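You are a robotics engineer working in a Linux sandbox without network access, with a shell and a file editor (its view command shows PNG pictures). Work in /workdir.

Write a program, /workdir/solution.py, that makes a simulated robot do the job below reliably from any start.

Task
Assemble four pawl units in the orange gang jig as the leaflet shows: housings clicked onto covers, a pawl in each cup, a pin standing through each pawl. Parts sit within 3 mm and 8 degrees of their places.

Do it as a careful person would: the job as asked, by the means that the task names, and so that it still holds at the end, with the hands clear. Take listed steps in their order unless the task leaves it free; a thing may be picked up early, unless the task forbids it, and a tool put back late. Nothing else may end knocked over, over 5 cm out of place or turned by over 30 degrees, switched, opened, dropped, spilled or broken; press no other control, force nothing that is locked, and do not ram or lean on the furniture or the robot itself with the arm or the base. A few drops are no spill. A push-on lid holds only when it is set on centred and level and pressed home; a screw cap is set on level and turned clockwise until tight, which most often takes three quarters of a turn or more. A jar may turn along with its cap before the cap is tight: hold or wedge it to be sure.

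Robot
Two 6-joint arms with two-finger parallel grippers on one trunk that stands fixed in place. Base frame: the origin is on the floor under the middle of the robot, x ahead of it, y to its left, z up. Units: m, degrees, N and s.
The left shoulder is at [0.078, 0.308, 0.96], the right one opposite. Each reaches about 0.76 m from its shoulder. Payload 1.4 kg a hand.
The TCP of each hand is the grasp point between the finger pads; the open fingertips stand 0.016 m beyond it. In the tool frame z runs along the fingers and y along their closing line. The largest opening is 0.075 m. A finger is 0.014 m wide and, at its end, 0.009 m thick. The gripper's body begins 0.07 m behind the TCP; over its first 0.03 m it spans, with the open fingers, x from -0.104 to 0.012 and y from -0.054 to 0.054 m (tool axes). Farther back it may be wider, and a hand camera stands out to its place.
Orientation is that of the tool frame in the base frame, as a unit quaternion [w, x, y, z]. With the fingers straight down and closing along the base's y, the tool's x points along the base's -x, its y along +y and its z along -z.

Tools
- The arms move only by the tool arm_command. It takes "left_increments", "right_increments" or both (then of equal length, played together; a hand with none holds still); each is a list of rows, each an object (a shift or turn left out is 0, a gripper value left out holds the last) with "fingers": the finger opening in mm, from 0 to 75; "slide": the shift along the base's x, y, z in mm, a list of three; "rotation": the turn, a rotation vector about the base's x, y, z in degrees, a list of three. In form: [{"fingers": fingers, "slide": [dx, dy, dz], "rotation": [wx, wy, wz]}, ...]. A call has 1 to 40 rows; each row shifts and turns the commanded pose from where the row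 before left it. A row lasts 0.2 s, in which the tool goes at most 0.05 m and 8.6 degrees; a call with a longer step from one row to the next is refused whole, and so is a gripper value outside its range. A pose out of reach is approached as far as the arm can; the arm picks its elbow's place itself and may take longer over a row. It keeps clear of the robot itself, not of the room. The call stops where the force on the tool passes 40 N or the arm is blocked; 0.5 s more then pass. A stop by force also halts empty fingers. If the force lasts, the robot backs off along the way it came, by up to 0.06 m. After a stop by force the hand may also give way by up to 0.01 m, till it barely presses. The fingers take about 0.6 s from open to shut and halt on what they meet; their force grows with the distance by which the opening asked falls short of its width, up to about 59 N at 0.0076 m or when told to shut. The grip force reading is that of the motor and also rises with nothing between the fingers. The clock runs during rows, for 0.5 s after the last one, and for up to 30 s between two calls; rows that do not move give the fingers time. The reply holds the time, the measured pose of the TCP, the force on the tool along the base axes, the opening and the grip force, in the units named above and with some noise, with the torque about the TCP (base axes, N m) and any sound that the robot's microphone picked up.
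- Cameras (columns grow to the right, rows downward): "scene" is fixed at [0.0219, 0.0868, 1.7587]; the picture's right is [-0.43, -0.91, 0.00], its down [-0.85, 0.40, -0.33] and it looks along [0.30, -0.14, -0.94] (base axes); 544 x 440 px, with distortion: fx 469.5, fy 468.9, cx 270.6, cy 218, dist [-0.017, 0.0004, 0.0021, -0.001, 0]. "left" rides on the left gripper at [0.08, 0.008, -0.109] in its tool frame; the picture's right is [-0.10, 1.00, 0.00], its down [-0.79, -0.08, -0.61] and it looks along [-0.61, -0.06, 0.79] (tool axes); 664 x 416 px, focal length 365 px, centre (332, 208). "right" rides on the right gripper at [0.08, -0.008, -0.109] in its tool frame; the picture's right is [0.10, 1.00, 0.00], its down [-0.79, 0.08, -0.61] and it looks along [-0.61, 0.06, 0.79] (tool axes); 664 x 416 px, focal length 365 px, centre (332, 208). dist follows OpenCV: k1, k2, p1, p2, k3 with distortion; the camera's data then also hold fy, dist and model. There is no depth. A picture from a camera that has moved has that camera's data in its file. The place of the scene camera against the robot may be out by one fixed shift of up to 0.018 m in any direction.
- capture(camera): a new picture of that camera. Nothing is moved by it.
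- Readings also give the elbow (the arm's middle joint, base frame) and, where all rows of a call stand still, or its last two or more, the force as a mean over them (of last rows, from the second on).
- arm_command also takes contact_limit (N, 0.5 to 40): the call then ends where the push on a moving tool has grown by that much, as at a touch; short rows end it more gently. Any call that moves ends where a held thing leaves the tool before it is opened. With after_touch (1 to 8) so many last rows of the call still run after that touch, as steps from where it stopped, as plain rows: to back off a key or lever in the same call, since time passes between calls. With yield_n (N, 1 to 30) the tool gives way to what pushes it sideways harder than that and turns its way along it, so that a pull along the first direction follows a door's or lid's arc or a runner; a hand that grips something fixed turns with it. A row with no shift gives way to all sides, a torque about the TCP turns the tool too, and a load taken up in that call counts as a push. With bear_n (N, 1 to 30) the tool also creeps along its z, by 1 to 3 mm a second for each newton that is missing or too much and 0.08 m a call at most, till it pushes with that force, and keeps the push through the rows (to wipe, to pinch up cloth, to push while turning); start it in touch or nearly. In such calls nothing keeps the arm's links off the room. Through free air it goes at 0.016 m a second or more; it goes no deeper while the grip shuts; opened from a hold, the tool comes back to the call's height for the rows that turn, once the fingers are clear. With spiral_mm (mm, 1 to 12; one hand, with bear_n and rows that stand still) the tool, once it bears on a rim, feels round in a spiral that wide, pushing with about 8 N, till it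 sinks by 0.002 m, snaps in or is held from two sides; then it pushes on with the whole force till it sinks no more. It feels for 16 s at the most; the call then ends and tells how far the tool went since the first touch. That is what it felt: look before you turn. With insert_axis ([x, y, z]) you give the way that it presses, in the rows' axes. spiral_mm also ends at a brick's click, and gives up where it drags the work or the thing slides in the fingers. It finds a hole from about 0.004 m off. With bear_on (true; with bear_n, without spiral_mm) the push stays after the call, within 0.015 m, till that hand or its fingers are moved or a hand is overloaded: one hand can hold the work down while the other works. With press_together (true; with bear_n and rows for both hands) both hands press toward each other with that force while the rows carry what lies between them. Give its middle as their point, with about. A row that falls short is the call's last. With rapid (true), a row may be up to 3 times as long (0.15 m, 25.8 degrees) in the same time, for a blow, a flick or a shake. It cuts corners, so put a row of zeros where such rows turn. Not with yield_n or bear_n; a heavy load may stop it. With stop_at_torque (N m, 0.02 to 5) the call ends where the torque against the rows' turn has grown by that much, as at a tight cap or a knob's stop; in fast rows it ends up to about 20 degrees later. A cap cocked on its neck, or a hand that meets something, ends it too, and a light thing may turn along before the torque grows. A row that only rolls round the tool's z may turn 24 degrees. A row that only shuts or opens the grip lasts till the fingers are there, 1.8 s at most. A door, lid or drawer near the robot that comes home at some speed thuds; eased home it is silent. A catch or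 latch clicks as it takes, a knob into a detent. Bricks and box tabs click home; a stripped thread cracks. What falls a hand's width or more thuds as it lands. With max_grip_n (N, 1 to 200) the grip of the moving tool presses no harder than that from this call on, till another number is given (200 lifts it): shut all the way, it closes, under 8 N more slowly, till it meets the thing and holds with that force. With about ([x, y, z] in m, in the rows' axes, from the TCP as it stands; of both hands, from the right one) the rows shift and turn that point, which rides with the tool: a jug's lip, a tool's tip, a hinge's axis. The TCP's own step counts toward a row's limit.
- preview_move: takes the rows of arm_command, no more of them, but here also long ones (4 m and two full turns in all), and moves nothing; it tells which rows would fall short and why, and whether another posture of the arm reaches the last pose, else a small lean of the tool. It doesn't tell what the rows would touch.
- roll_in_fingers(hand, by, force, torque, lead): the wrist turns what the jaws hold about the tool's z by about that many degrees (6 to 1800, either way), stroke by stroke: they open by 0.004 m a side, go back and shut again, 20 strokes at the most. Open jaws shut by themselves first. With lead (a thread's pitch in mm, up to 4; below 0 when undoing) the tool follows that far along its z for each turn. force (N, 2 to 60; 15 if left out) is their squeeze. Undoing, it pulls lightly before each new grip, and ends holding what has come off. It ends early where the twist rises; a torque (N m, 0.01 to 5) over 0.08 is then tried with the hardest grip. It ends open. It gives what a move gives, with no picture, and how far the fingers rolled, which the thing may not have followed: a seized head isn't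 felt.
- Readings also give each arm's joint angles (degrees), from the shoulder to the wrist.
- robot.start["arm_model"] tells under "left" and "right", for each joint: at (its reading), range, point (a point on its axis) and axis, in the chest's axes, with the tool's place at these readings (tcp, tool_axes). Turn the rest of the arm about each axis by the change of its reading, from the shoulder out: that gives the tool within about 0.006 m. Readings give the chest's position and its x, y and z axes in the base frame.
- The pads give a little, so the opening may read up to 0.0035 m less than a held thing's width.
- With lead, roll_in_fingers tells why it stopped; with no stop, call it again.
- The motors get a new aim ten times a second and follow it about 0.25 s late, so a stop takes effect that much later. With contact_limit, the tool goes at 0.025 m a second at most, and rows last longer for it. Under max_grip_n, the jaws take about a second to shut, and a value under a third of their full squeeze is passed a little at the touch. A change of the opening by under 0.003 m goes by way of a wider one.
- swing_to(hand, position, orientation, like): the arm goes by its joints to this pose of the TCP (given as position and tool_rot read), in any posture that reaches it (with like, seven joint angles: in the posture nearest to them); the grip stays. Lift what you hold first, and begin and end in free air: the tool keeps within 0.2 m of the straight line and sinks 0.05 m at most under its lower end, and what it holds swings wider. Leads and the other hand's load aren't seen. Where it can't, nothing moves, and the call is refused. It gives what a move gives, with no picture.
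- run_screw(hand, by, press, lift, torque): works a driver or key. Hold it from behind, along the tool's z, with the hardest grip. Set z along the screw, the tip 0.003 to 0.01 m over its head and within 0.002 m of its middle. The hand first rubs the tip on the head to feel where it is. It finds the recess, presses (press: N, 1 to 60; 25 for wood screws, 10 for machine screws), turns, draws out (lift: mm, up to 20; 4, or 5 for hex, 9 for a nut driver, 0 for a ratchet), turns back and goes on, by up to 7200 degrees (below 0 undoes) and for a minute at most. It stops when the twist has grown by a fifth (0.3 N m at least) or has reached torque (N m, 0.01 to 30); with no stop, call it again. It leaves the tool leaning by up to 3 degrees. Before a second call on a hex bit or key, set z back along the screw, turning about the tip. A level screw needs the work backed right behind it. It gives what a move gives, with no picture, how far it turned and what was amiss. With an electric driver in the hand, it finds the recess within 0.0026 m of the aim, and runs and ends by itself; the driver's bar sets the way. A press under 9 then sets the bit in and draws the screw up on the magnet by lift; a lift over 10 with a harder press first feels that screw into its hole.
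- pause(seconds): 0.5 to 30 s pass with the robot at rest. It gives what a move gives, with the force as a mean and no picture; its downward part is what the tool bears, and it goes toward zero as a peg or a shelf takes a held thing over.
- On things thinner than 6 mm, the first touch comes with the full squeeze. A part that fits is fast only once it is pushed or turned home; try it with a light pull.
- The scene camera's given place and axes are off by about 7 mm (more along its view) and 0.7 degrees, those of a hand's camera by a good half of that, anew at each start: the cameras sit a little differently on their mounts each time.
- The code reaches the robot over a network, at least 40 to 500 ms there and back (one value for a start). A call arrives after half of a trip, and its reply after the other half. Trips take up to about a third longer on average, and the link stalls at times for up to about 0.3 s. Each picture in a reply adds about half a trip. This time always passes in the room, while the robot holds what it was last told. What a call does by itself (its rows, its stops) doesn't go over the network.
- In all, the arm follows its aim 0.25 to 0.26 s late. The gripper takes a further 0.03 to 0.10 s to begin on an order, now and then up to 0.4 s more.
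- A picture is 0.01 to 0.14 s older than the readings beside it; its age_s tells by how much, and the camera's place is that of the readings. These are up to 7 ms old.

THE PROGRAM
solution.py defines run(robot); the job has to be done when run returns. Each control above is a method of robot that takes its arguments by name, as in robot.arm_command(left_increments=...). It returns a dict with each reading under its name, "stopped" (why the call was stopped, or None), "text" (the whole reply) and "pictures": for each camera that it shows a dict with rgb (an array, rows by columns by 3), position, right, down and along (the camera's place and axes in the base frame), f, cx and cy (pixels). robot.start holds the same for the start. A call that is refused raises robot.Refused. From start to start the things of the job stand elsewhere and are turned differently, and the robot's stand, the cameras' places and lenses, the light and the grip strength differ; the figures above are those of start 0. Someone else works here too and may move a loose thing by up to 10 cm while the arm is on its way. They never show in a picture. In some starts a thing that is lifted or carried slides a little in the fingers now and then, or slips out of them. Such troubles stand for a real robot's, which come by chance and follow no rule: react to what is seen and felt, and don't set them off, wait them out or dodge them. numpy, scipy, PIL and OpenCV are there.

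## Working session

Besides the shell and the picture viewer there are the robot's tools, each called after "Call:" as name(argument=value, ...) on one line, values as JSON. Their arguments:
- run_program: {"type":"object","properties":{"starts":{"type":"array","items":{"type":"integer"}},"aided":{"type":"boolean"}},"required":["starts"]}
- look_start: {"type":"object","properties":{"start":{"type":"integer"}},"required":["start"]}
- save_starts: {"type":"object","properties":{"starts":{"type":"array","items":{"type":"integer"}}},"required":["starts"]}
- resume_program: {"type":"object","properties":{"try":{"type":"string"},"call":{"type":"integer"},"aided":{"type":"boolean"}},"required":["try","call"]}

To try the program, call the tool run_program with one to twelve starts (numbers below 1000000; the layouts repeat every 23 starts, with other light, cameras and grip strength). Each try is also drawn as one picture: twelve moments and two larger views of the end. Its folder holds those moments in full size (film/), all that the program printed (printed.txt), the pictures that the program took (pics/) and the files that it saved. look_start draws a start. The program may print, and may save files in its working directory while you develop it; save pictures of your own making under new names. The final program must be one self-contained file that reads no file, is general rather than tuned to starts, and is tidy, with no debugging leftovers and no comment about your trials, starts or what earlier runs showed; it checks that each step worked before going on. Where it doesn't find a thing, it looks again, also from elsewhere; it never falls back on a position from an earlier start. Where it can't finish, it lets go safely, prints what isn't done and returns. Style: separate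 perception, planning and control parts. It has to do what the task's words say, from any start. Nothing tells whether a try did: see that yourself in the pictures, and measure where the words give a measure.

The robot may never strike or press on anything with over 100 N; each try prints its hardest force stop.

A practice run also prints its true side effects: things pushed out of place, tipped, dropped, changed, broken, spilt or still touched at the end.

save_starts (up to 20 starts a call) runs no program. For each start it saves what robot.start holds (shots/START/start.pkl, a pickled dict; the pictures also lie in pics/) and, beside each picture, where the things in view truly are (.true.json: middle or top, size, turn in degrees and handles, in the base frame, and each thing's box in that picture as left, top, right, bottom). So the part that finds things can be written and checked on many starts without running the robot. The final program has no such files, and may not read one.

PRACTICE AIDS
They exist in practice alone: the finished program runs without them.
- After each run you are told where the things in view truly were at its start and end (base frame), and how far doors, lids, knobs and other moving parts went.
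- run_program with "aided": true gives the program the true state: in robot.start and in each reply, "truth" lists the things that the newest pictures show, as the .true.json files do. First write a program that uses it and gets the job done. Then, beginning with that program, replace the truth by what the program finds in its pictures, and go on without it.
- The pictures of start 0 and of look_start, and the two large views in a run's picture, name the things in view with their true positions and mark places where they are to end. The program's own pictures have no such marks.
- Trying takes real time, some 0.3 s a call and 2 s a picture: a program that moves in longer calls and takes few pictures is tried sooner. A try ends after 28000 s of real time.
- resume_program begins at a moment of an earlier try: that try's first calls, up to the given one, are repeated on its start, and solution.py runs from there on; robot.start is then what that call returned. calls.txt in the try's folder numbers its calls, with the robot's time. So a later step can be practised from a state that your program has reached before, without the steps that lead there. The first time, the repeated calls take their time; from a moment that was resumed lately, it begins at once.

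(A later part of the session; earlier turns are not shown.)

```bash
cd /workdir && cat src/g_plan.py
```

```text
# ============================================================================
# Planning
# ============================================================================

FINGERTIP = 17.3
# The room that a finger takes up, as boxes (low corner, high corner) with y counted from its inner face.
FINGER_BOXES = (((-7, 0, 5.3), (7, 9, FINGERTIP)), ((-32.5, 0, -12.7), (8, 10.2, 5.3)), ((-74, 0, -60), (8, 26, -12.7)))
# The hand behind its fingers as rounded boxes (low corner, high corner, radius): palm, wrist, camera.
BULK = (((-104, -54, -100), (12, 54, -60), 3), ((-75, -25, -235), (-15, 25, -100), 30),
        ((20, -10, -122), (87, 10, -118), 26))
ROBOT_STAND = (190, 145)
DOWNWARD = np.diag([-1.0, 1, -1])
# A pawl that is let go at one of these leans falls onto its flat side; beyond TOPPLED it lies on its edge.
LEANS = (0, 12, 24, 34, 42, 48)
TOPPLED = 65

Grasps = collections.namedtuple("Grasps", "poses widths costs")
Move = collections.namedtuple("Move", "side grasp width goal direct")
Shove = collections.namedtuple("Shove", "side start end edge")


def hand_rotations(yaws, tilts):
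    """Tool axes with level pads; a positive tilt points the fingers away from the camera."""
    return turn(UP, np.multiply(yaws, DEG)) @ turn(LEFT, np.multiply(tilts, -DEG)) @ DOWNWARD


def box_distance(points, low, high):
    return np.linalg.norm(points - np.clip(points, low, high), axis=-1)


def finger_distance(points, width):
    """Distance of points in the tool's axes from the fingers."""
    folded = np.where(LEFT, np.abs(points) - width / 2, points)
    return np.min([box_distance(folded, low, high) for low, high in FINGER_BOXES], axis=0)


def hand_distance(points, width):
    boxes = [box_distance(points, low, high) - radius for low, high, radius in BULK]
    return np.min([finger_distance(points, width), *boxes], axis=0)


def hand_corners(width):
    """The hand's outermost points, each with a radius."""
    finger = np.vstack([grid(*zip(low, high), [0]) for low, high in FINGER_BOXES]) + (0, width / 2, 0, 0)
    table = np.vstack([finger, finger * (1, -1, 1, 1), *(grid(*zip(low, high), [r]) for low, high, r in BULK)])
    return table[:, :3], table[:, 3]


class Obstacles:
    """The bench, the wall on its right, the robot's own stand and the bodies that stand on the bench."""

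    def __init__(self, scene, ignore=()):
        self.bodies = [body for body in scene.standing() if body not in ignore]
        self.margins = [10 * (body.kind == "leaflet") for body in self.bodies]
        self.unseen_leaflet, self.wall = not scene.one("leaflet"), scene.bench()[0, 1] + 25

    def distance(self, points):
        """Distance of points from the nearest body or the stand."""
        nearest = np.linalg.norm(np.maximum(points[..., ::2] - ROBOT_STAND, 0), axis=-1)
        for body, margin in zip(self.bodies, self.margins):
            nearest = np.minimum(nearest, body.shape.distance(apply(inv(body.pose), points)) - margin)
        return nearest

    def clearance(self, tools, width, load=None):
        """How far the hand stays from everything at each pose, with the points of a load if given."""
        corners, radii = hand_corners(width)
        if load is not None:
            corners, radii = np.r_[corners, load], np.r_[radii, np.zeros(len(load))]
        corners = apply(tools, corners)
        distances = np.min([self.distance(corners), corners[..., 2], corners[..., 1] - self.wall], axis=0)
        if self.unseen_leaflet:
            distances = np.minimum(distances, np.maximum(550 - corners[..., 0], corners[..., 2] - 290))
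        nearest = (distances - radii).min(1)
        for body, margin in zip(self.bodies, self.margins):
            close = (body.shape.distance(apply(inv(body.pose), corners)) - radii).min(1) < 45
            if close.any():
                points = apply(inv(tools[close]) @ body.pose, body.shape.skin).astype(np.float32)
                nearest[close] = np.minimum(nearest[close], hand_distance(points, width).min(1) - margin)
        return nearest


def grasp_family(kind, width, line, yaws, tilts, depths, shifts, purchase):
    """Grasps that pinch a part along a line of contact, as rows (pose, width, cost).

    For each way of holding the hand and each depth of the fingertips beyond the line's middle, it
    keeps the sideways shift that covers the most of the line without touching the rest of the part.
    """
    line, skin = np.linspace(*line, 15), shape_of(kind).skin
    for yaw, tilt, depth in grid(yaws, tilts, depths):
        rotation = hand_rotations(yaw, tilt)
        poses = pose(line[7], rotation) @ pose(grid(shifts, [0], [depth - FINGERTIP]))
        points = apply(inv(poses), skin[np.linalg.norm(skin - line[7], axis=1) < width / 2 + 40])
        free = np.min([finger_distance(points, width + more).min(1) for more in (1.2, 6, 12)], axis=0) > 0.5
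        x, _, z = np.moveaxis(apply(inv(poses), line), -1, 0)
        inset = np.min([FINGERTIP - z, FINGER_BOXES[0][1][0] - np.abs(x)], axis=0)
        covered = free * ramp(inset, 0, 2).mean(1) * np.linalg.norm(line[-1] - line[0])
        best = np.argmax(covered - 0.01 * np.abs(shifts))
        if covered[best] > 0.35 * purchase:
            yield poses[best], width, 3 * max(0, 1 - covered[best] / purchase)


@functools.cache
def grasps_of(kind):
    around, tilts, shifts = np.arange(0, 360, 15), np.arange(-32, 49, 8), np.arange(-8, 8.1, 1)
    if kind == "cover":
        rows = [*grasp_family(kind, 2 * BODY_RADIUS, ((0, 0, 12), (1, 0, 18)), (0, 180), tilts, (4, 6), shifts, 5.5),
                *((frame, width, cost + 3) for frame, width, cost in grasp_family(
                    kind, 69.7, ((5.8, 0, 12), (5.8, 0, 17)), (90, 270), tilts, (5,), shifts, 4))]
    elif kind == "housing":
        rows = grasp_family(kind, 22.44, ((0, 0, 21), (0, 0, 34)), around, tilts, (3, 6), shifts, 11)
    elif kind == "pawl":
        rows = grasp_family(kind, 7.6, ((0, 0, 3.4), (0, 0, PAWL_HEIGHT)), around, np.arange(-128, 129, 8),
                            (-0.3, 0.8, 1.8), shifts, 3.5)
    else:
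        rows = grasp_family(kind, 4.92, ((0, 0, PIN_LENGTH - 2), (0, 0, PIN_LENGTH)), around, (-8, 0, 8, 16),
                            (4,), shifts, 2)
    return Grasps(*map(np.array, zip(*rows)))


def approach_width(width):
    return min(75, width + (8 if width < 10 else 16))


def release_width(width):
    return min(75, width + (6 if width < 10 else 9))


def reach_costs(rig, tools):
    """What it costs to work at tool poses; infinite where the arm cannot, or cannot lift from there."""
    costs = np.full(tools.shape[:-2], np.inf)
    upright = (tools[..., 2, 2] < -0.6) & (rig.outward * tools[..., 1, 3] > -200)
    slack = np.minimum(*(rig.chain.slack(rig.rough_postures(raised(tools[upright], lift))) for lift in (0, 60)))
    lean = np.arccos(np.clip(-tools[upright][:, 2, 2], -1, 1)) / DEG
    costs[upright] = np.where(slack > 2.5, (lean / 28) ** 2 + (np.maximum(11 - slack, 0) / 5) ** 2, np.inf)
    return costs


def shun_costs(side, tools, shunned):
    """The cost of tool poses that are like earlier ones, given as (side, pose), from which nothing came."""
    costs = np.zeros(len(tools))
    for other, tool in shunned:
        offsets = inv(tool) @ tools
        costs += 2.5 * (other == side) * (np.linalg.norm(offsets[:, :3, 3], axis=1) < 15) \
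            * (np.linalg.norm(rotvec(offsets), axis=1) < 12 * DEG)
    return costs


class Router:
    """Finds the cheapest way to bring a part to one of some goals, at once or by way of a set-down."""

    SET_DOWN = 4.0

    def __init__(self, scene, part, start, goals, goal_costs, stages=(), shunned=()):
        self.rigs, self.obstacles = scene.rigs, Obstacles(scene, [part])
        self.grasps = grasps_of(part.kind)
        self.count, self.goal_costs = len(self.grasps.poses), np.reshape(goal_costs, (-1, 1))
        self.places = np.array([start, *goals, *stages])
        self.goals, self.stages = slice(1, 1 + len(goals)), slice(1 + len(goals), None)
        self.costs = np.full((len(self.places), len(SIDES) * self.count), np.inf)
        self.checked = np.zeros((len(self.places), self.count), bool)
        self.own = np.tile(self.grasps.costs, len(SIDES))
        self._estimate(slice(0, self.goals.stop))
        self.costs[0] += np.concatenate([shun_costs(side, start @ self.grasps.poses, shunned) for side in SIDES])

    def _estimate(self, rows):
        tools = self.places[rows, None] @ self.grasps.poses
        self.costs[rows] = np.hstack([reach_costs(self.rigs[side], tools) for side in SIDES])

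    def _check(self, place, ranking):
        """Adds the cost of tight clearance to the likeliest grasps at a place that are still unchecked."""
        ranking = np.where(self.checked[place], np.inf, ranking.reshape(len(SIDES), -1).min(0))
        batch = np.argsort(ranking)[:12]
        for width in set(self.grasps.widths[batch]):
            chosen = batch[np.isfinite(ranking[batch]) & (self.grasps.widths[batch] == width)]
            if len(chosen):
                tools = self.places[place] @ self.grasps.poses[chosen]
                opened = approach_width(width) if place == 0 else release_width(width)
                room = np.min([self.obstacles.clearance(raised(tools, lift), opening) for lift, opening
                               in ((0, width), (0, opened), (8, opened), (22, opened))], axis=0)
                self.costs[place].reshape(len(SIDES), -1)[:, chosen] += \
                    np.where(room > 0.3, 3 * np.exp(-np.maximum(room, 0) / 1.5), np.inf)
                self.checked[place, chosen] = True

    def _legs(self, staged):
        """The cheapest route by the present estimates: its cost, and its legs as (from, to, option)."""
        picking, placing = self.costs[0] + self.own, self.costs[self.goals] + self.goal_costs
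        goal, option = np.unravel_index(np.argmin(picking + placing), placing.shape)
        best = picking[option] + placing[goal, option], [(0, 1 + goal, option)]
        if staged:
            there, onward = picking + self.costs[self.stages], self.costs[self.stages] + self.own + placing.min(0)
            distances = np.linalg.norm(self.places[self.stages, None, :3, 3] - self.places[:2, :3, 3], axis=2)
            totals = there.min(1) + np.minimum(onward.min(1), 50 + distances[:, 1] / 20) + distances.sum(1) / 400
            stage = np.argmin(totals)
            if totals[stage] + self.SET_DOWN < best[0]:
                place, option = self.stages.start + stage, onward[stage].argmin()
                legs = [(0, place, there[stage].argmin()), (place, 1 + placing[:, option].argmin(), option)]
                best = totals[stage] + self.SET_DOWN, legs[:1 + (onward[stage].min() < 50)]
        return best

    def _search(self, staged):
        for _ in range(400):
            cost, legs = self._legs(staged)
            unchecked = [(place, start, end) for start, end, option in legs for place in (start, end)
                         if not self.checked[place, option % self.count]]
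            if not np.isfinite(cost) or not unchecked:
                return cost, legs
            place, start, end = unchecked[0]
            self._check(place, self.costs[start] + self.costs[end] + self.own)
        return np.inf, []

    def first_move(self):
        """The route's first move, which is `direct` if it ends on a goal; None if there is no way."""
        cost, legs = self._search(False)
        if cost > self.SET_DOWN + 2 and len(self.places) > self.stages.start:
            self._estimate(self.stages)
            cost, legs = self._search(True)
        if not np.isfinite(cost):
            return None
        self.cost, self.legs = cost, legs
        _, end, option = legs[0]
        side, grasp = divmod(option, self.count)
        return Move(SIDES[side], self.grasps.poses[grasp], self.grasps.widths[grasp], self.places[end],
                    end < self.goals.stop)


def free_spots(scene, part, count):
    """Bare places on the bench, spread evenly."""
    (near, right), (_, left) = scene.bench()
    spots = grid(np.arange(near + 65, 620, 12), np.arange(right + 150, left - 150, 12), [9])
    room = Obstacles(scene, [part]).distance(spots) - part.shape.radius
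    merit, chosen = np.where(room > 6, np.minimum(room, 45), 0), []
    while merit.any() and len(chosen) < count:
        chosen.append(spots[np.argmax(merit - spots[:, 0] / 30 - 1e3 * (merit == 0))] * (1, 1, 0))
        merit[np.linalg.norm(spots[:, :2] - chosen[-1][:2], axis=1) < 55] = 0
    return np.reshape(chosen, (-1, 3))


def resting_poses(part, spots, rotations):
    """The part turned in each way, with its middle over each spot and its lowest point just off the table."""
    frames = pose(rotation=rotations)
    middles = apply(frames, part.shape.middle[None])[:, 0]
    middles[:, 2] = apply(frames, part.shape.corners)[..., 2].min(1) - 0.5
    return pose(spots[:, None] - middles, rotations).reshape(-1, 4, 4)


def spare_places(scene, part):
    """Where a part can be left upright for a while: a pin in the rack, the others on the bare table."""
    yaws = turn(UP, np.arange(0, 360, 30) * DEG)
    if part.kind != "pin":
        return resting_poses(part, free_spots(scene, part, 14), yaws)
    feet = apply(scene.one("rack").pose, grid([0], SLOTS, [RACK_FLOOR]))
    feet = feet[Obstacles(scene, [part]).distance(feet + (PIN_LENGTH - 2) * UP) > 4]
    return pose(feet[:, None], yaws).reshape(-1, 4, 4)


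def plan_move(scene, part, goals, goal_costs, shunned):
    """The next move toward a goal. A tipped part, other than a pin, is first stood up on the bare table."""
    tilt = tilt_of(part.pose)
    if tilt < 12 or part.kind == "pin":
        return Router(scene, part, part.pose, goals, goal_costs, spare_places(scene, part), shunned).first_move()
    spots, yaws = free_spots(scene, part, 14), turn(UP, np.arange(0, 360, 30) * DEG)
    spots = spots[np.argsort(np.linalg.norm(spots - part.middle, axis=1) + spots[:, 0])[:5]]
    leans = np.array([lean for lean in LEANS[:None if part.small else 2] if lean < tilt])
    rotations = (yaws[:, None] @ turn(unit(np.cross(part.pose[2, :3], UP)), leans * DEG)).reshape(-1, 3, 3)
    costs = np.tile((leans / 20) ** 2, len(spots) * len(yaws))
    stages = resting_poses(part, spots, yaws @ part.pose[:3, :3]) if tilt > TOPPLED else ()
    move = Router(scene, part, part.pose, resting_poses(part, spots, rotations), costs, stages, shunned).first_move()
    return move and move._replace(direct=False)


def plan_shove(scene, pawl, shunned, swerves=(-18, 0, 18), depth=3.2):
    """A stroke of the shut fingers that meets a pawl `depth` under its top; None if there is no room for one.

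    With no swerve it runs toward the flat side, onto which it tips a lying pawl. The hand leans
    into the stroke, so that the hub can rise behind the fingers' leading edge.
    """
    corners, obstacles = apply(pawl.pose, pawl.shape.corners), Obstacles(scene, [pawl])
    top = corners[corners[:, 2] > corners[:, 2].max() - 1].mean(0)
    heading = np.arctan2(-pawl.pose[1, 2], -pawl.pose[0, 2]) / DEG
    options = []
    for swerve, lean, face in grid(swerves, (16, 22, 28), (90, 180, 270)):
        way, upright = turn(UP, (heading + swerve) * DEG) @ AHEAD, hand_rotations(heading + swerve + face, 0)
        edge = way @ upright * FINGER_BOXES[0][1] + FINGERTIP * UP
        stroke = top - depth * UP + np.outer(np.linspace(-9, 15, 5), way)
        tools = pose(stroke, turn(np.cross(UP, way), lean * DEG) @ upright) @ pose(-edge)
        landing = (top + np.outer((7, 12, 17), way)) * (1, 1, 0) + (corners[:, 2].min() + 6) * UP
        if obstacles.distance(landing).min() > 4:
            for side, rig in scene.rigs.items():
                cost = reach_costs(rig, tools).max() + shun_costs(side, tools[:1], shunned)[0]
                options.append((cost + abs(swerve) / 20 + (28 - lean) / 5, side, tools, edge))
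    for cost, side, tools, edge in sorted(options, key=lambda option: option[0]):
        if np.isfinite(cost) and obstacles.clearance(np.r_[tools, raised(tools[::4], 20)], 0).min() > 1:
            return Shove(side, tools[0], tools[-1], edge)
    return None


def tool_for(rig, place):
    """The tool pose at which the hand has its load at a place, or at each of many."""
    return place @ inv(rig.held.pose) @ rig.hand.pose


def load_pose(rig):
    return rig.camera() @ rig.held.pose


def foot_of(rig):
    """The origin of what the hand holds, in the tool's axes."""
    return (inv(rig.hand.pose) @ rig.held.pose)[:3, 3]


def plan_release(scene, rig, places, costs):
    """The number of the cheapest place at which the hand can leave its load as it lies; None if there is none."""
    tools, obstacles = tool_for(rig, places), Obstacles(scene)
    costs = costs + reach_costs(rig, tools)
    for index in np.argsort(costs)[:min(60, np.isfinite(costs).sum())]:
        if obstacles.clearance(raised(tools[index], (0, 8, 22)), release_width(rig.width)).min() > 0:
            return index
    return None


def plan_transit(scene, rig, goal):
    """Tool poses by way of which the hand gets to a goal, lifting as little as is safe; None if there are none."""
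    obstacles, start = Obstacles(scene), rig.tool()
    load = apply(inv(rig.hand.pose) @ rig.held.pose, thinned(rig.held.shape.skin, 8)) if rig.held else None
    ends = obstacles.clearance(np.array([start, goal]), rig.width, load)
    shares = np.linspace(0, 1, 13)[:, None]

    def is_clear(tools):
        postures = rig.rough_postures(np.array(tools))
        if rig.chain.slack(postures[1:]).min() < 1:
            return False
        for k, (first, second) in enumerate(zip(postures, postures[1:])):
            path = rig.rough_tools(first + shares * (second - first))
            needed = np.minimum(12, np.minimum(*(end - 1 + 0.15 * np.linalg.norm(path[:, :3, 3] - tool[:3, 3], axis=1)
                                                 for end, tool in zip(ends, (start, goal)))))
            if (obstacles.clearance(path, rig.width, load) < needed).any():
                return False
        return True

    short = np.linalg.norm((goal - start)[:2, 3]) < 25
    for detour in ([], [pose((330, 180 * rig.outward, 240), DOWNWARD)]):
        for height in (0, 60, 90, 115, 145, 180)[0 if short else 2:]:
            lifted = [raised(tool, height - tool[2, 3]) if height > tool[2, 3] + 3 else None for tool in (start, goal)]
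            tools = [tool for tool in (lifted[0], *detour, lifted[1], goal) if tool is not None]
            if is_clear([start, *tools]):
                return tools
    return None


def parking_pose(scene, rig):
    """A high pose on the arm's own side."""
    return pose((270, np.clip(450 * rig.outward, *(scene.bench()[:, 1] + (125, -100))), 240), DOWNWARD)


def plan_view(scene, rig, target, distance, yaw=0, tilt=0, avoid=()):
    """The cost and the tool pose of a view of a point, as near as may be to a wanted yaw and tilt.

    The point shows just above the fingertips. Directions near those in `avoid` cost more.
    """
    options = grid(np.arange(-150, 151, 15), np.arange(-30, 41, 10), distance * np.array([1, 1.15, 1.35, 1.7]))
    rotations = hand_rotations(options[:, 0], options[:, 1])
    camera = inv(rig.hand.pose)
    sight = rotations @ camera[:3, :3] @ unit((0, -0.29, 1))
    tools = pose(target - options[:, 2:] * sight - rotations @ camera[:3, 3], rotations)
    slack = rig.chain.slack(rig.rough_postures(tools))
    costs = ((options[:, 0] - yaw) / 40) ** 2 + ((options[:, 1] - tilt) / 20) ** 2 \
        + 6 * (options[:, 2] / distance - 1) + (np.maximum(10 - slack, 0) / 5) ** 2
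    for direction in avoid:
        costs += 6 * ramp(sight @ direction, np.cos(28 * DEG), 1)
    costs[slack < 3] = np.inf
    obstacles = Obstacles(scene)
    for batch in np.array_split(np.argsort(costs)[:np.isfinite(costs).sum()], 30):
        if len(batch):
            rays = target - np.linspace(25, 120, 20)[:, None] * sight[batch, None]
            good = (obstacles.clearance(tools[batch], rig.width) > 14) & (obstacles.distance(rays).min(1) > 4)
            if good.any():
                return costs[batch[good][0]], tools[batch[good][0]]
    return np.inf, None
```

```bash
cd /workdir && cat src/h_arm.py src/i_job.py src/j_hands.py
```

```text
# ============================================================================
# Control
# ============================================================================

class Trouble(Exception):
    """A step did not work out; the job goes on from what is seen next."""


class Lag:
    """How far each joint rests behind its command: a bias, a share of its load, and its friction."""

    def __init__(self):
        self.terms = np.tile([0, 0, 0.25 * DEG], (6, 1))
        self.cov = np.tile(np.diag([0.4, 0.1, 0.15]) ** 2 * DEG ** 2, (6, 1, 1))

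    def predict(self, causes):
        return (self.terms * causes).sum(1)

    def doubt(self, degrees):
        self.cov[:, 0, 0] += (degrees * DEG) ** 2

    def learn(self, causes, lags):
        leverage = np.einsum("jab,jb->ja", self.cov, causes)
        gains = leverage / ((leverage * causes).sum(1, keepdims=True) + (0.1 * DEG) ** 2) * np.abs(causes[:, 2:])
        self.terms += gains * np.clip(lags - self.predict(causes), -DEG, DEG)[:, None]
        self.cov -= gains[:, :, None] * leverage[:, None]
        self.cov[:, 2, 2] += (0.02 * DEG) ** 2


class Arm:
    """Moves one hand to true poses, making up for the soft joints."""

    def __init__(self, robot, scene, side):
        self.robot, self.scene, self.side, self.rig = robot, scene, side, scene.rigs[side]
        self.aim = self.sent = tool_pose(robot.start, side)
        self.lag, self.parked, self.snaps, self.gripped = Lag(), False, 0, 0.0

    def command(self, rows, **options):
        try:
            reply = self.robot.arm_command(**{self.side + "_increments": rows}, **options)
        except self.robot.Refused as refusal:
            self.aim = self.sent
            raise Trouble("a move was refused: %s" % refusal) from refusal
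        self.sent = self.aim
        self.rig.follow(tool_pose(reply, self.side))
        self.rig.open_to(1000 * reply[self.side + "_width"])
        self.snaps += "snap" in reply["text"]
        if reply["stopped"]:
            self.aim = self.sent = tool_pose(reply, self.side)
            self.lag.doubt(0.5)
            raise Trouble("the arm was stopped: %s" % reply["stopped"])
        return reply

    def look(self):
        return self.scene.observe(self.side, self.robot.capture(camera=self.side)["pictures"][self.side])

    def fingers(self, width, **options):
        return self.command([{"fingers": float(width)}], **options)

    def path(self, end, straight, pace):
        """Postures from here to `end` that start and stop gently, at most `pace` millimetres apart."""
        chain, start = self.rig.chain, self.rig.joints
        first, last = chain.forward(start), chain.forward(end)
        for count in itertools.count(3):
            shares = np.sin(np.linspace(0, np.pi / 2, count + 1))[:, None] ** 2
            postures = start + shares * (end - start)
            if straight:
                turns = Rotation.from_rotvec(shares * rotvec(inv(first) @ last)).as_matrix()
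                line = chain.inverse(pose(first[:3, 3] + shares * (last - first)[:3, 3], first[:3, :3] @ turns))
                postures += np.nan_to_num(line - line[0] - shares * (line[-1] - line[0]))
            tools = chain.forward(postures)
            steps = inv(tools[:-1]) @ tools[1:]
            if np.linalg.norm(steps[:, :3, 3], axis=1).max() < pace \
                    and np.linalg.norm(rotvec(steps), axis=1).max() < min(7.2, pace / 3) * DEG:
                return postures[1:]

    def move(self, tool, straight=True, pace=15, fingers=None, touching=False):
        """Goes to a pose. A move that may end `touching` something tells nothing of the joints' lag."""
        chain, start, end = self.rig.chain, self.rig.joints, self.rig.posture(tool)
        if not chain.slack(end) > 0.5:
            raise Trouble("a pose is out of reach")
        directions = np.sign(end - start) * (np.abs(end - start) > 0.04 * DEG)
        rows, self.parked = [], False
        for posture in self.path(end, straight, pace):
            causes = np.c_[np.ones(6), chain.loads(posture), directions]
            commanded = posture + self.lag.predict(causes)
            rows += self.rows_to(chain.forward(commanded))
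        if fingers is not None:
            rows[0]["fingers"] = float(fingers)
        for first in range(0, len(rows), 39):
            reply = self.command(rows[first:first + 39] + [{}])
        self.lag.doubt(0.02 + 0.004 * np.linalg.norm(end - start) / DEG)
        if not touching:
            self.lag.learn(causes, commanded - self.rig.joints)
        return reply

    def rows_to(self, aim):
        """Rows that take the commanded pose to a new one, in the robot's own smallest steps."""
        slide, rotation = (aim - self.aim)[:3, 3], rotvec(aim @ inv(self.aim)) / DEG
        count = int(max(np.linalg.norm(slide) / 49, np.linalg.norm(rotation) / 8.5)) + 1
        slide, rotation = np.round(slide / count, 1), np.round(rotation / count, 2)
        self.aim = pose(self.aim[:3, 3] + count * slide, rot(count * rotation * DEG) @ self.aim[:3, :3])
        return [{"slide": slide.tolist(), "rotation": rotation.tolist()} for _ in range(count)]

    def shift(self, offset, rows=1):
        """Shifts the commanded pose as it stands, so that each joint keeps its lag."""
        self.command([row for _ in range(rows) for row in self.rows_to(pose(offset / rows) @ self.aim)])

    def creep(self, tool, point, across, along):
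        """Nudges a point of the tool to within `across` and `along` the vertical of where a pose has it.

        It sinks only while it is nearly on line. Returns whether it got there; where something
        holds it up, it stays in light touch with that.
        """
        target, first_lag = apply(tool, point), (self.aim - self.rig.tool())[:2, 3]
        lowest, stalled = np.inf, 0.0
        for _ in range(45):
            miss = target - apply(self.rig.tool(), point)
            off = np.linalg.norm(miss[:2])
            if off < across and abs(miss[2]) < along:
                return True
            if -miss[2] < lowest - 0.9 or miss[2] > -along:
                lowest, stalled = -miss[2], 0.0
            if stalled > 6.5:
                self.shift(3.5 * UP, 2)
                break
            step = np.r_[unit(miss[:2]) * np.clip(0.5 * off, 0.5, 1) * (off > 0.7 * across),
                         np.sign(miss[2]) * np.clip(0.5 * abs(miss[2]), 0.5, 1.4) * (abs(miss[2]) > along)]
            wound = np.linalg.norm((self.aim - self.rig.tool())[:2, 3] + step[:2] - first_lag) > 4.5
            if step[2] < 0 and (wound or stalled > 2.5):
                step = -1.4 * UP
            elif step[2] < 0 and off > across + 0.5:
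                step[2] = 0
            elif wound:
                break
            self.shift(step)
            stalled -= min(step[2], 0)
        return False

    def travel(self, tool, fingers=None):
        """Goes to a pose over and around whatever is in the way."""
        tools = plan_transit(self.scene, self.rig, tool)
        if tools is None:
            raise Trouble("no clear way was found")
        for waypoint in tools:
            far = np.linalg.norm((waypoint - self.rig.tool())[:2, 3]) > 10 or apart(waypoint, self.rig.tool())[1] > 5
            self.move(waypoint, not far, 42 if far else 25, fingers if waypoint is tool else None)

    def park(self):
        if not self.parked:
            self.travel(parking_pose(self.scene, self.rig))
            self.parked = True


class Lookout:
    """Takes the cameras to where they are needed, and finds things."""

    # The hand's yaw and tilt for a series of pictures from different directions.
    ANGLES = ((0, -10), (50, 10), (-50, 10), (0, 25), (85, -5), (-85, -5), (25, 0))

    def __init__(self, robot):
        self.scene = Scene(robot.start)
        self.arms = {side: Arm(robot, self.scene, side) for side in SIDES}
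        self.leads, self.rounds = collections.defaultdict(list), 0

    def use(self, side):
        """An arm, once the other one is out of its way."""
        for other in self.arms.values():
            if other.side != side:
                other.park()
        return self.arms[side]

    def view(self, target, distance, **wishes):
        """A picture of a point, by whichever arm can take it best; None if neither can."""
        plans = {side: plan_view(self.scene, rig, target, distance, **wishes) for side, rig in self.scene.rigs.items()}
        side = min(plans, key=lambda side: plans[side][0] + 3 * self.arms[side].parked
                   - self.scene.rigs[side].outward * target[1] / 100)
        return self.view_from(side, plans[side][1])

    def view_from(self, side, tool):
        if tool is None:
            return None
        arm = self.use(side)
        if plan_transit(self.scene, arm.rig, tool) is None:
            return None
        arm.travel(tool, fingers=75)
        return arm.look()

    def close_views(self, target, distance, count, first=0):
        """Pictures of a point from several directions."""
        views = []
        for yaw, tilt in np.roll(self.ANGLES, -first, 0)[:count]:
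            seen_along = [unit(target - view.pose[:3, 3]) for view in views]
            views += filter(None, [self.view(target, distance, yaw=yaw, tilt=tilt, avoid=seen_along)])
        return views

    def lacks(self, *kinds):
        return any(len(self.scene.all(kind)) < (len(STATIONS) if kind in PARTS else 1) for kind in kinds)

    def sweep(self, places, distance, yaw=0, kinds=None):
        """Looks at places (x, y to the arm's own side) with each arm; given kinds, only while one is lacking."""
        for side, rig in self.scene.rigs.items():
            for x, y in places:
                if kinds is None or self.lacks(*kinds):
                    target = np.array([x, rig.outward * y, 0])
                    view = self.view_from(side, plan_view(self.scene, rig, target, distance, rig.outward * yaw)[1])
                    if view:
                        discover(self.scene, view)

    def survey(self):
        """Finds the fixtures, covers and housings, and notes where the small parts should be."""
        scene = self.scene
        for arm in self.arms.values():
            discover(scene, arm.look())
        self.sweep(((340, 380), (340, 60), (480, 120), (500, 380), (660, 330), (660, 60)), 340)
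        if not scene.one("leaflet"):
            discover_leaflet(scene, scene.views)
        self.search_bench("jig", "strip", "rack", "cover", "housing")
        if self.lacks("jig", "strip", "rack"):
            raise Trouble("the jig, the pawls' strip or the pins' rack was not found")
        self.leads["pawl"] = [apply(scene.one("strip").pose, (-5, y, 10)) for y in (-40, 40)]
        for y in SLOTS:
            scene.put_on(Body("pin", None), scene.one("rack"), flat_pose(0, y, RACK_FLOOR), spread(0.3, (1.5, 1.5, 0)))

    def search_bench(self, *kinds):
        for yaw in (-40, 40):
            self.sweep(grid((300, 450, 600, 740), (0, 220, 440)), 280, yaw + 15 * (self.rounds % 3), kinds)

    def search_around(self, kind, place):
        if kind == "pawl":
            discover_pawls(self.scene, self.close_views(place, 185, 3, self.rounds), place, 110)
        elif kind != "pin":
            for yaw, tilt in np.roll(self.ANGLES, -self.rounds, 0)[:3]:
                view = self.lacks(kind) and self.view(place * (1, 1, 0), 300, yaw=yaw, tilt=tilt)
                if view:
                    discover(self.scene, view)

    def search(self, kind, widely):
        """Looks for the unknown parts of a kind where they were last seen or should be, or else all over."""
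        leads, self.leads[kind] = self.leads[kind], []
        for place in leads:
            if self.lacks(kind):
                self.search_around(kind, place)
        if not (widely and self.lacks(kind)):
            return
        self.rounds += 1
        if kind == "pawl":
            strip, jig = self.scene.one("strip"), self.scene.one("jig")
            places = [*grid(range(290, 720, 140), range(-420, 600, 140), [10]), jig.pose[:3, 3] + 26 * UP]
            places.sort(key=lambda place: np.linalg.norm(place - [strip.middle, *leads][-1]))
            for place in [*leads, *apply(strip.pose, grid([0], SLOTS, [10])), *places]:
                if self.lacks(kind):
                    self.search_around(kind, place)
        elif kind != "pin":
            self.search_bench(kind)

    def lose(self, part):
        """Forgets a part, and notes where to look for it."""
        self.leads[part.kind].append(part.middle if part.middle[2] < 70 else part.middle * (1, 1, 0) + 10 * UP)
        self.scene.forget(part)

    def check_doubts(self):
        """Has a good look at each loose part that the latest pictures did not show where it was."""
        for part in [part for part in self.scene.standing() if part.loose and part.misses > 1]:
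            views = self.close_views(part.middle, 185 if part.small else 260, 2)
            if views and not any(view.scores.get(part, (0, 0))[0] > 0.5 for view in views):
                self.lose(part)
            part.misses = 0


class Handler:
    """Picks parts up and sets them down, steering by the hand's camera."""

    HOVER = {"cover": 45, "housing": 45, "pawl": 32, "pin": 32}
    GRIP = {"cover": 25, "housing": 30, "pawl": 25, "pin": 45}
    # Where a part is aimed on each try, in millimetres along and across the pads.
    SEARCH = ((0, 0), (0, 0), (0.9, 0), (-0.9, 0), (0, 0.7), (0, -0.7), (1.7, 0), (-1.7, 0), (0, 0))

    def __init__(self, lookout):
        self.lookout, self.scene = lookout, lookout.scene

    def watch(self, arm, touched=(), force=0.3):
        """Takes a picture, allowing that the load and the bodies that it may have touched have moved."""
        if arm.rig.held:
            if arm.rig.width < arm.gripped - 2.5:
                raise Trouble("the %s has left the fingers" % arm.rig.held.kind)
            self.scene.stir(arm.rig, force * np.array([0.3, 0.1, 0.3]), force * np.array([0.5, 1.5, 0.5]))
        for body in touched:
            self.scene.belief.loosen(body, force ** 2 * spread(0.6, (1.2, 1.2, 4 if body.small else 2)))
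        return arm.look()

    def steer(self, arm, wanted, point, across, along, touched=()):
        """Brings a point of the tool to where `wanted`, the tool's pose by the newest picture, has it."""
        for _ in range(4):
            miss = apply(arm.rig.tool(), point) - apply(wanted(), point)
            if np.linalg.norm(miss[:2]) < across and abs(miss[2]) < along:
                return
            free = arm.creep(wanted(), point, 0.8 * across, 0.8 * along)
            self.watch(arm, touched)
            if not free:
                return

    def confirm(self, arm, part):
        """Takes a picture, which must show a part where it is thought to be."""
        share, length = arm.look().scores.get(part, (0, 0))
        if share < 0.4 and length > 30:
            self.lookout.lose(part)
            raise Trouble("a %s is not where it was" % part.kind)

    def grip(self, part, move):
        arm = self.lookout.use(move.side)

        def grasp(lift=0):
            return raised(part.pose @ move.grasp, lift)

        arm.travel(grasp(self.HOVER[part.kind]), approach_width(move.width))
        self.confirm(arm, part)
        arm.move(grasp(10 if part.small else 18), pace=7)
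        self.confirm(arm, part)
        arm.move(grasp(1.5), pace=7)
        arm.look()
        self.steer(arm, grasp, FINGERTIP * UP, *((1.3, 1.0) if part.small else (1.8, 1.6)))
        arm.fingers(0, max_grip_n=self.GRIP[part.kind])
        if abs(arm.rig.width - move.width + 1) > (2.2 if part.small else 3.5):
            self.scene.belief.loosen(part, spread(1.5, 4))
            part.misses = 2
            raise Trouble("the fingers closed to %.1f mm on a %s" % (arm.rig.width, part.kind))
        self.scene.grab(arm.rig, part)
        arm.gripped = arm.rig.width
        arm.rig.unsettle(0.3)
        return arm

    def lift(self, arm, height):
        arm.move(raised(arm.rig.tool(), height), pace=8)

    def pick(self, part, move):
        arm = self.grip(part, move)
        self.lift(arm, self.HOVER[part.kind])
        self.watch(arm)
        return arm

    def line_up(self, arm, place, across, touched):
        """Brings the load to the pose that `place` gives by the newest picture."""
        rig = arm.rig
        if apart(tool_for(rig, place()), rig.tool())[0] > 30:
            arm.travel(tool_for(rig, raised(place(), 22)))
            self.watch(arm, touched)
        arm.move(tool_for(rig, raised(place(), 1)), pace=7)
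        self.watch(arm, touched)
        self.steer(arm, lambda: tool_for(rig, place()), foot_of(rig), across, 2, touched)

    def sink(self, arm, place, across, touched):
        """Lowers the load to a pose, or till it touches, and looks."""
        rig = arm.rig
        if rig.held.small:
            arm.creep(tool_for(rig, place), foot_of(rig), across, 0.7)
        else:
            arm.move(tool_for(rig, raised(place, -1.5)), pace=4, touching=True)
        rig.unsettle(0.5)
        self.watch(arm, touched, 1)

    def aims(self, arm, tries):
        """Small shifts of a pose, one for each try."""
        for offset in self.SEARCH[:tries]:
            yield pose(arm.rig.tool()[:3, :2] @ offset * (1, 1, 0) * (1 if arm.rig.held.small else 1.5))

    def lower(self, arm, place, entry, across, play, touched=(), tries=6):
        """Lines the load up at the height `entry` over its place, and brings it down to within `play` of that."""
        for shift in self.aims(arm, tries):
            self.line_up(arm, lambda: shift @ raised(place(), entry), across, touched)
            self.sink(arm, shift @ place(), across, touched)
            rest = inv(place()) @ load_pose(arm.rig)
            if rest[2, 3] < play and tilt_of(rest) < 8:
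                return True
            self.lift(arm, max(entry - rest[2, 3], 0) + 6)
            self.watch(arm, touched, 1)
        return False

    def thread(self, arm, place, pawl, housing):
        """Leads a pin through a pawl's bore, and with the pawl on into the hole in the cup's floor."""
        rig, mouth, touched = arm.rig, SEATS["pawl"] + PAWL_HEIGHT - SEATS["pin"], (pawl, housing)

        def bore(height):
            return pose(0.75 * (apply(pawl.pose, PAWL_HEIGHT * UP) - place()[:3, 3]) * (1, 1, 0) + height * UP) @ place()

        def height():
            return (inv(place()) @ load_pose(rig))[2, 3]

        for shift in self.aims(arm, len(self.SEARCH)):
            if height() > mouth - 3:
                self.line_up(arm, lambda: shift @ bore(mouth + 4), 0.8, touched)
                self.sink(arm, shift @ bore(mouth - 5.5), 0.8, touched)
            if height() < mouth - 3:
                self.steer(arm, lambda: tool_for(rig, shift @ raised(place(), mouth - 6)), foot_of(rig), 0.7, 2.2, touched)
                self.sink(arm, shift @ raised(place(), -0.8), 0.7, touched)
                if height() < 2.5:
                    return True
            self.lift(arm, 4.5)
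            self.watch(arm, touched, 1)
        return False

    def press(self, arm):
        """Bears down on the load, and harder as long as it hasn't snapped home."""
        rest, snaps = arm.aim, arm.snaps
        for needed, depth in ((True, 13), (True, 13), (False, 12), (False, 10)):
            if needed or arm.snaps == snaps:
                arm.shift(-depth * UP, 6)
        arm.shift((rest - arm.aim)[:3, 3], 4)

    def release(self, arm):
        """Opens the hand, and draws it up and away."""
        rig, part = arm.rig, arm.rig.held
        self.scene.let_go(rig, 1, 3)
        arm.fingers(release_width(rig.width + 1) + 2 * (part.kind == "pin"))
        rig.unsettle(0.3)
        self.lift(arm, self.HOVER[part.kind])

    def shove(self, pawl, stroke):
        arm, planned = self.lookout.use(stroke.side), pawl.middle

        def at(tool, lift=0):
            return pose(pawl.middle - planned + lift * UP) @ tool

        arm.travel(at(stroke.start, 30), 0)
        self.confirm(arm, pawl)
        arm.move(at(stroke.start, 3), pace=7)
        arm.look()
        self.steer(arm, lambda: at(stroke.start), stroke.edge, 2, 0.9)
        self.lookout.lose(pawl)
        arm.shift((stroke.end - stroke.start)[:3, 3], 8)
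        self.lift(arm, 30)
```

```bash
cd /workdir && cat src/k_job.py; cat dev/hooks.py dev/x7.py dev/x4.py dev/x6.py; cat mk.sh res.sh; ls dev tmp | head -80
```

```text
class Job:
    """Builds the units in the leaflet's order: all covers, all housings, all pawls, all pins."""

    # How high over its seat a part is lined up, how exactly, and how near to the seat it must then come down.
    ENTRIES = {"cover": (24, 1.4, 2.5), "housing": (17, 1.2, 4), "pawl": (9.5, 0.7, 1.8)}
    # How far a part may end from its seat: sideways and in height (mm), in tilt and in yaw (degrees).
    TOLERANCES = {"cover": (2.6, 1.8, 4, 6.5), "housing": (2.6, 1.5, 4, 6.5), "pawl": (2.7, 1.6, 7, 5),
                  "pin": (2.7, 2.6, 9, 360)}

    def __init__(self, robot):
        self.lookout = Lookout(robot)
        self.scene, self.handler = self.lookout.scene, Handler(self.lookout)
        self.units, self.shunned = [{} for _ in STATIONS], []

    def seat(self, kind, station):
        if kind in ("cover", "housing"):
            return self.scene.one("jig").pose @ flat_pose(*STATIONS[station], SEATS[kind])
        return self.units[station]["housing"].pose @ flat_pose(*CUP, SEATS[kind])

    def faults(self, part, station):
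        """Which of a part's tolerances it is out of at a station."""
        offset = inv(self.seat(part.kind, station)) @ part.pose
        errors = np.hypot(*offset[:2, 3]), offset[2, 3], tilt_of(offset), yaw_of(offset)
        return np.abs(errors) > self.TOLERANCES[part.kind]

    def open_stations(self, kind):
        return [station for station, unit in enumerate(self.units) if len(unit) == PARTS.index(kind)]

    def loose(self, kind):
        return [part for part in self.scene.all(kind) if part.loose]

    def goals(self, part):
        """The ways to leave a part at a free station: (station, pose from the seat), pose and cost of each."""
        ways = [(np.eye(4), 0)]
        if part.kind == "pawl":
            ways = [(pose(drop * UP), (drop / 2.5) ** 2) for drop in (1, 1.8, 2.6, 3.4)]
        elif part.kind == "pin":
            ways = [(flat_pose(0, 0, 0, yaw), 0) for yaw in range(0, 360, 15)]
        others = [other for other in self.loose(part.kind) if other is not part]
        rows = [((station, way), self.seat(part.kind, station) @ way, cost)
                for station in self.open_stations(part.kind) for way, cost in ways
                if all(apart(other.pose, self.seat(part.kind, station))[0] > 30 for other in others)]
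        return [np.array([row[k] for row in rows], object if k == 0 else float) for k in range(3)]

    def fetch(self, kind):
        """Takes up a loose part and returns the arm and the planned move, or else shoves a pawl."""
        jig = self.scene.one("jig")
        parts = sorted(self.loose(kind), key=lambda part: (part.middle[2] < 30, tilt_of(part.pose) > 12,
                                                           np.linalg.norm(part.middle - jig.middle)))
        for part in parts:
            _, places, costs = self.goals(part)
            if kind == "pawl" and tilt_of(part.pose) > TOPPLED and self.shove(part):
                return None
            move = len(places) and plan_move(self.scene, part, places, costs, self.shunned)
            if move:
                self.shunned.append((move.side, part.pose @ move.grasp))
                return self.handler.pick(part, move), move
        if kind == "pawl" and any(self.shove(part, swerves=range(0, 360, 30), depth=5.5) for part in parts):
            return None
        raise Trouble("no %s can be picked up" % kind)

    def shove(self, pawl, **how):
        stroke = plan_shove(self.scene, pawl, self.shunned, **how)
        if stroke:
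            self.shunned.append((stroke.side, stroke.start))
            self.handler.shove(pawl, stroke)
        return bool(stroke)

    def set_down(self, arm, place=None):
        """Leaves the load at a place on the way, or at any spare place."""
        part = arm.rig.held
        if place is None or plan_release(self.scene, arm.rig, place[None], 0) is None:
            places = spare_places(self.scene, part)
            index = plan_release(self.scene, arm.rig, places, np.linalg.norm(places[:, :3, 3] - arm.rig.tool()[:3, 3], axis=1) / 100)
            if index is None:
                raise Trouble("there is no place to leave the %s" % part.kind)
            place = places[index]
        self.handler.lower(arm, lambda: place, *((13, 0.8, 3) if part.kind == "pin" else (6, 2.5, 4)), tries=3)
        self.handler.release(arm)
        if part.kind == "pawl":
            self.lookout.lose(part)
        else:
            arm.look()

    def insert(self, arm, station, way):
        """Brings the load into its seat; returns whether it got there."""
        kind, unit, snaps = arm.rig.held.kind, self.units[station], arm.snaps

        def place():
            return self.seat(kind, station) @ way

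        if kind == "pin":
            return self.handler.thread(arm, place, unit["pawl"], unit["housing"])
        entry, across, play = self.ENTRIES[kind]
        for _ in range(3):
            if not self.handler.lower(arm, place, entry - way[2, 3], across, play, list(unit.values())[-1:]):
                return False
            if kind == "housing":
                self.handler.press(arm)
            if kind != "housing" or arm.snaps > snaps:
                return True
            self.handler.lift(arm, entry)
            self.handler.watch(arm, unit.values(), 1)
        return False

    def deliver(self, arm, move):
        part = arm.rig.held
        labels, places, costs = self.goals(part)
        index = plan_release(self.scene, arm.rig, places, costs) if move.direct else None
        if index is None:
            return self.set_down(arm, None if move.direct else move.goal)
        station, way = labels[index]
        if not self.insert(arm, station, way):
            raise Trouble("a %s did not go into its place" % part.kind)
        self.handler.release(arm)
        self.accept(self.examine(part, station, [arm]), station)

    def examine(self, part, station, arms=()):
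        """Finds a part anew at a station, in pictures by the given arms as they stand and from close by."""
        kind, frame, unit = part.kind, part.pose, self.units[station]
        self.scene.forget(part)
        unit.pop(kind, None)
        views = [self.handler.watch(arm, [body for body in unit.values() if not body.buried], 1) for arm in arms]
        seat = self.seat(kind, station)
        for group in dropped_poses(kind, frame, seat):
            if part.small or not views:
                views += self.lookout.close_views(seat[:3, 3] + 8 * UP, 165, 2 - (len(views) == 1), len(views) // 2 * 2)
            noise = spread(0.7, (2, 2, 6)) if part.small else spread(1.5, 3)
            found = views and self.scene.adopt(views, [(kind, guess, noise) for guess in group], 0.55, 60)
            if found:
                return found
        self.lookout.leads[kind].append(seat[:3, 3])
        raise Trouble("the %s is not seen where it was left" % kind)

    def accept(self, part, station):
        """Counts a part as fitted if it sits well; a pawl that is only turned wrongly is first turned right."""
        for _ in range(4):
            if part.kind == "pawl" and list(self.faults(part, station)) == [False, False, False, True]:
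                part = self.twist(part, station)
        if self.faults(part, station).any():
            raise Trouble("a %s does not sit well" % part.kind)
        self.units[station][part.kind], part.loose = part, False
        if part.kind == "housing":
            self.units[station]["cover"].buried = True

    def twist(self, pawl, station):
        def goal():
            return pawl_pose @ flat_pose(0, 0, 0, -yaw_of(inv(self.seat("pawl", station)) @ pawl_pose))

        pawl_pose = pawl.pose
        move = Router(self.scene, pawl, raised(pawl.pose, 1), [raised(goal(), 1)], 0, (), self.shunned).first_move()
        if not move:
            raise Trouble("a pawl cannot be turned in its cup")
        self.shunned.append((move.side, pawl.pose @ move.grasp))
        arm = self.handler.grip(pawl, move)
        self.handler.watch(arm, [self.units[station]["housing"]], 1)
        pawl_pose = load_pose(arm.rig)
        arm.move(tool_for(arm.rig, goal()), touching=True)
        self.handler.release(arm)
        return self.examine(pawl, station, [arm])

    def recover(self):
        """Frees both hands: a part that has slipped out is given up for lost, one that is still held is set down."""
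        for arm in self.lookout.arms.values():
            rig, part = arm.rig, arm.rig.held
            if part:
                arm.command([{}] * 4)
            if part and rig.width < arm.gripped - 2.5:
                self.scene.let_go(rig, 1, 3)
                self.lookout.lose(part)
            if not rig.held and rig.tool()[2, 3] < 100:
                arm.fingers(min(75, rig.width + 6))
            if rig.tool()[2, 3] < 100:
                self.handler.lift(arm, 40)
            if rig.held:
                self.handler.watch(arm, force=2)
                self.set_down(arm)

    def advance(self, kind):
        self.lookout.check_doubts()
        for other in PARTS[:max(2, PARTS.index(kind) + 1)]:
            self.lookout.search(other, widely=other == kind and not self.loose(kind))
        fetched = self.fetch(kind)
        if fetched:
            self.deliver(*fetched)

    def run(self):
        surveyed, troubled = False, False
        for _ in range(70):
            kind = next((kind for kind in PARTS if self.open_stations(kind)), None)
            try:
                if troubled:
                    self.recover()
                elif not surveyed:
                    self.lookout.survey()
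                    surveyed = True
                elif kind:
                    self.advance(kind)
                else:
                    break
                troubled = False
            except Trouble as trouble:
                print("Trying anew, as %s." % trouble)
                troubled = True
        for arm in self.lookout.arms.values():
            arm.park()


def run(robot):
    Job(robot).run()
SAVE=True
def tru(name,near):
    c=[t for t in _N['truth'] or [] if name in t['name']]
    if c:
        t=min(c,key=lambda t:np.linalg.norm(np.array(t['centre'])*1000-(0,0,740)-near)); log('   TRUE',t['name'],np.array(t['centre'])*1000-(0,0,740),t['yaw'],t['tilt'],np.array(t['foot_top_z'])*1000-740)
def hook(cls,name,after,before=None):
    f=getattr(cls,name)
    def g(*a,**k):
        b=before(*a,**k) if before else None
        r=f(*a,**k)
        if after: after(b,r,*a,**k)
        return r
    setattr(cls,name,g)
def fmt(x): return f"{x[:3,3].round(1)} yaw {yaw_of(x):.1f} tilt {float(tilt_of(x)):.1f}"
hook(Arm,'creep',lambda b,r,s,tool,pt,*a:log('creep',r,'n',_N['calls']-b[0],'from',b[1].round(1),'to',(apply(s.rig.tool(),pt)-apply(tool,pt)).round(1)),lambda s,tool,pt,*a:(_N['calls'],apply(s.rig.tool(),pt)-apply(tool,pt)))
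def _inh(arm,mv): return (to_twist(inv(mv.grasp)@inv(arm.rig.held.pose)@arm.rig.hand.pose)*[1,1,1,57.3,57.3,57.3]).round(1)
hook(Handler,'grip',lambda b,arm,s,part,mv:log('GRIPPED w',round(arm.rig.width,1),_inh(arm,mv)),
     lambda s,part,mv:log('GRIP',part.kind,fmt(part.pose),mv.side,mv.direct,'w',round(mv.width),'tip',apply(mv.grasp,FINGERTIP*UP).round(1),'goal',fmt(mv.goal),'lean',round(180-float(tilt_of(part.pose@mv.grasp))),round(180-float(tilt_of(mv.goal@mv.grasp)))))
hook(Handler,'pick',lambda b,arm,s,part,mv:log('PICKED',part.kind,'w',round(arm.rig.width,1),'inhand',_inh(arm,mv)))
hook(Handler,'sink',lambda b,r,s,arm,place,*a:log('DOWN',fmt(inv(place)@load_pose(arm.rig)),'inhand',foot_of(arm.rig).round(1),'w',round(arm.rig.width,1)))
hook(Handler,'shove',None,lambda s,p,st:log('SHOVE',fmt(p.pose),st.side,st.edge,'lean',round(180-float(tilt_of(st.start))),(st.end-st.start)[:3,3]))
hook(Lookout,'lose',None,lambda s,p:log('LOSE',p.kind,p.middle))
hook(Lookout,'search_around',lambda b,r,s,k,pl:log('SEARCHED',k,pl.round(),[fmt(p.pose) for p in s.scene.all(k) if p not in b]),lambda s,k,pl:s.scene.all(k))
hook(Lookout,'survey',lambda b,r,s:(log('SURVEYED'),show(s.scene)))
def _ex(b,part,s,p0,st,*a):
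    v=s.scene.views[-1]; log('EXAMINED',part.kind,st,fmt(inv(s.seat(part.kind,st))@part.pose),np.round(v.scores.get(part,(0,0)),2),s.faults(part,st)*1); tru(part.kind,part.middle)
    os.makedirs('ov',exist_ok=True); cv2.imwrite(f'ov/{_N["calls"]:04d}.jpg',overlay(s.scene,v)[:660],[1,88])
hook(Job,'examine',_ex)
hook(Job,'advance',None,lambda s,k:dump(s,f'ck{_N["calls"]}.pkl'))
hook(Trouble,'__init__',None,lambda s,*a:log('TROUBLE',*a))
def run(robot):
    Spy(robot); J=load('/workdir/runs/015_start12/ck314.pkl'); _N['calls']=314; sc=J.scene; L=J.lookout
    for r in sc.rigs.values():
        old=r.bloom.values; sc.belief.drop(r.bloom); r.bloom=Values(np.r_[old,np.zeros(len(CUES)-len(old))]); sc.belief.tie(r.bloom,0.3**2*np.eye(len(CUES)))
    for b in sc.bodies+[r.hand for r in sc.rigs.values()]+[u["cover"] for u in J.units]: b.loose=False
    for u in J.units: u['cover'].buried=True
    J.shunned=[]; L.leads,L.rounds=collections.defaultdict(list),0
    for a in L.arms.values(): a.sent=a.aim; a.gripped=0
    L.leads["pawl"] = [apply(sc.one("strip").pose, (-5, y, 10)) for y in (-40, 40)]
    for y in SLOTS: sc.put_on(Body("pin", None), sc.one("rack"), flat_pose(0, y, RACK_FLOOR), spread(0.3, (1.5, 1.5, 0)))
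    Lookout.survey=lambda s:0
    n=[0]; _rec=Job.recover
    def rec(s):
        n[0]+=1; assert n[0]<5; _rec(s)
    Job.recover=rec
    try: J.run()
    except Exception: traceback.print_exc()
    show(J.scene)
def run(robot):
    J=Job(Spy(robot))
    try: J.run()
    except Exception: traceback.print_exc()
    show(J.scene); dump(J,'state.pkl')
def run(robot):
    Spy(robot); J=load('/workdir/runs/015_start12/ck314.pkl'); _N['calls']=314
    arm=J.lookout.use('left'); rig=arm.rig; ch=rig.chain; tip=np.array([0,0,25.])
    try:
        h=J.units[1]['housing']; T=h.pose@pose((*CUP,75),hand_rotations(-45,16))
        arm.travel(raised(T,20),7); arm.move(T,pace=7)
        q0=ch.posture(arm.aim); m0=rig.joints.copy(); p0=apply(rig.tool(),tip); log('J',q0/DEG,(q0-m0)/DEG)
        def rep(t): log('J',t,'cmd',(ch.posture(arm.aim)-q0)/DEG,'got',(rig.joints-m0)/DEG,'tip',apply(rig.tool(),tip)-p0)
        for k in range(4): arm.command([{}]); rep('zero')
        q=q0.copy()
        for j,n in ((3,1),(4,1),(3,4)):
            for s in [1]*6+[-1]*10+[1]*4:
                q[j]+=s*0.12*DEG; arm.command(arm.rows_to(ch.forward(q))+[{}]*(n-1)); rep(j)
        for k in range(3): arm.command([{}]); rep('zero')
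    except Exception: traceback.print_exc()
#!/bin/bash
# mk.sh [experiment]: build solution.py; with an experiment file, add the development wrapper
cd /workdir; cat src/*.py > solution.py
if [ -n "$1" ]; then cat dev/draw.py dev/wrap.py dev/hooks.py "$@" >> solution.py; fi
python3 -m py_compile solution.py && wc -l solution.py
#!/bin/bash
# res.sh RUN CALL [extra]: build a solution that resumes from a checkpoint
r=$(ls -d /workdir/runs/$1*|head -1)
cat > /workdir/tmp/res.py <<F
def run(robot):
    Spy(robot); J=load('$r/ck$2.pkl'); _N['calls']=$2; Lookout.survey=lambda s:0
    try: J.run()
    except Exception: traceback.print_exc()
    show(J.scene)
F
/workdir/mk.sh /workdir/tmp/res.py $3
dev:
ba.py
base0.py
base1.py
common.py
data1.pkl
data2.pkl
draw.py
e1.py
e2.py
e3.py
e4.py
fake.py
hooks.py
kin.py
lib.py
models.py
mont.py
par_cover.json
par_hand.json
par_housing.json
par_jig.json
par_pawl.json
par_pin.json
par_rack.json
par_strip.json
wrap.py
x1.py
x2.py
x3.py
x4.py
x5.py
x6.py
x7.py

tmp:
a.png
b.png
cal1.pkl
dry
e1.py
e2.py
e3.py
e4.py
ld.py
leaf.pkl
log.txt
m.jpg
m.png
o1
o2
poses0.pkl
poses1.pkl
raw.py
res.py
sc.pkl
t1.py
t10.py
t11.py
t2.py
t3.py
t4.py
t5.py
t6.py
t7.py
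t8.py
t9.py
u1.py
u2.py
u3.py
u4.py
u5.py
u6.py
u7.py
u8.py
u9.py
v1.py
v2.py
v3.py
v4.py
```

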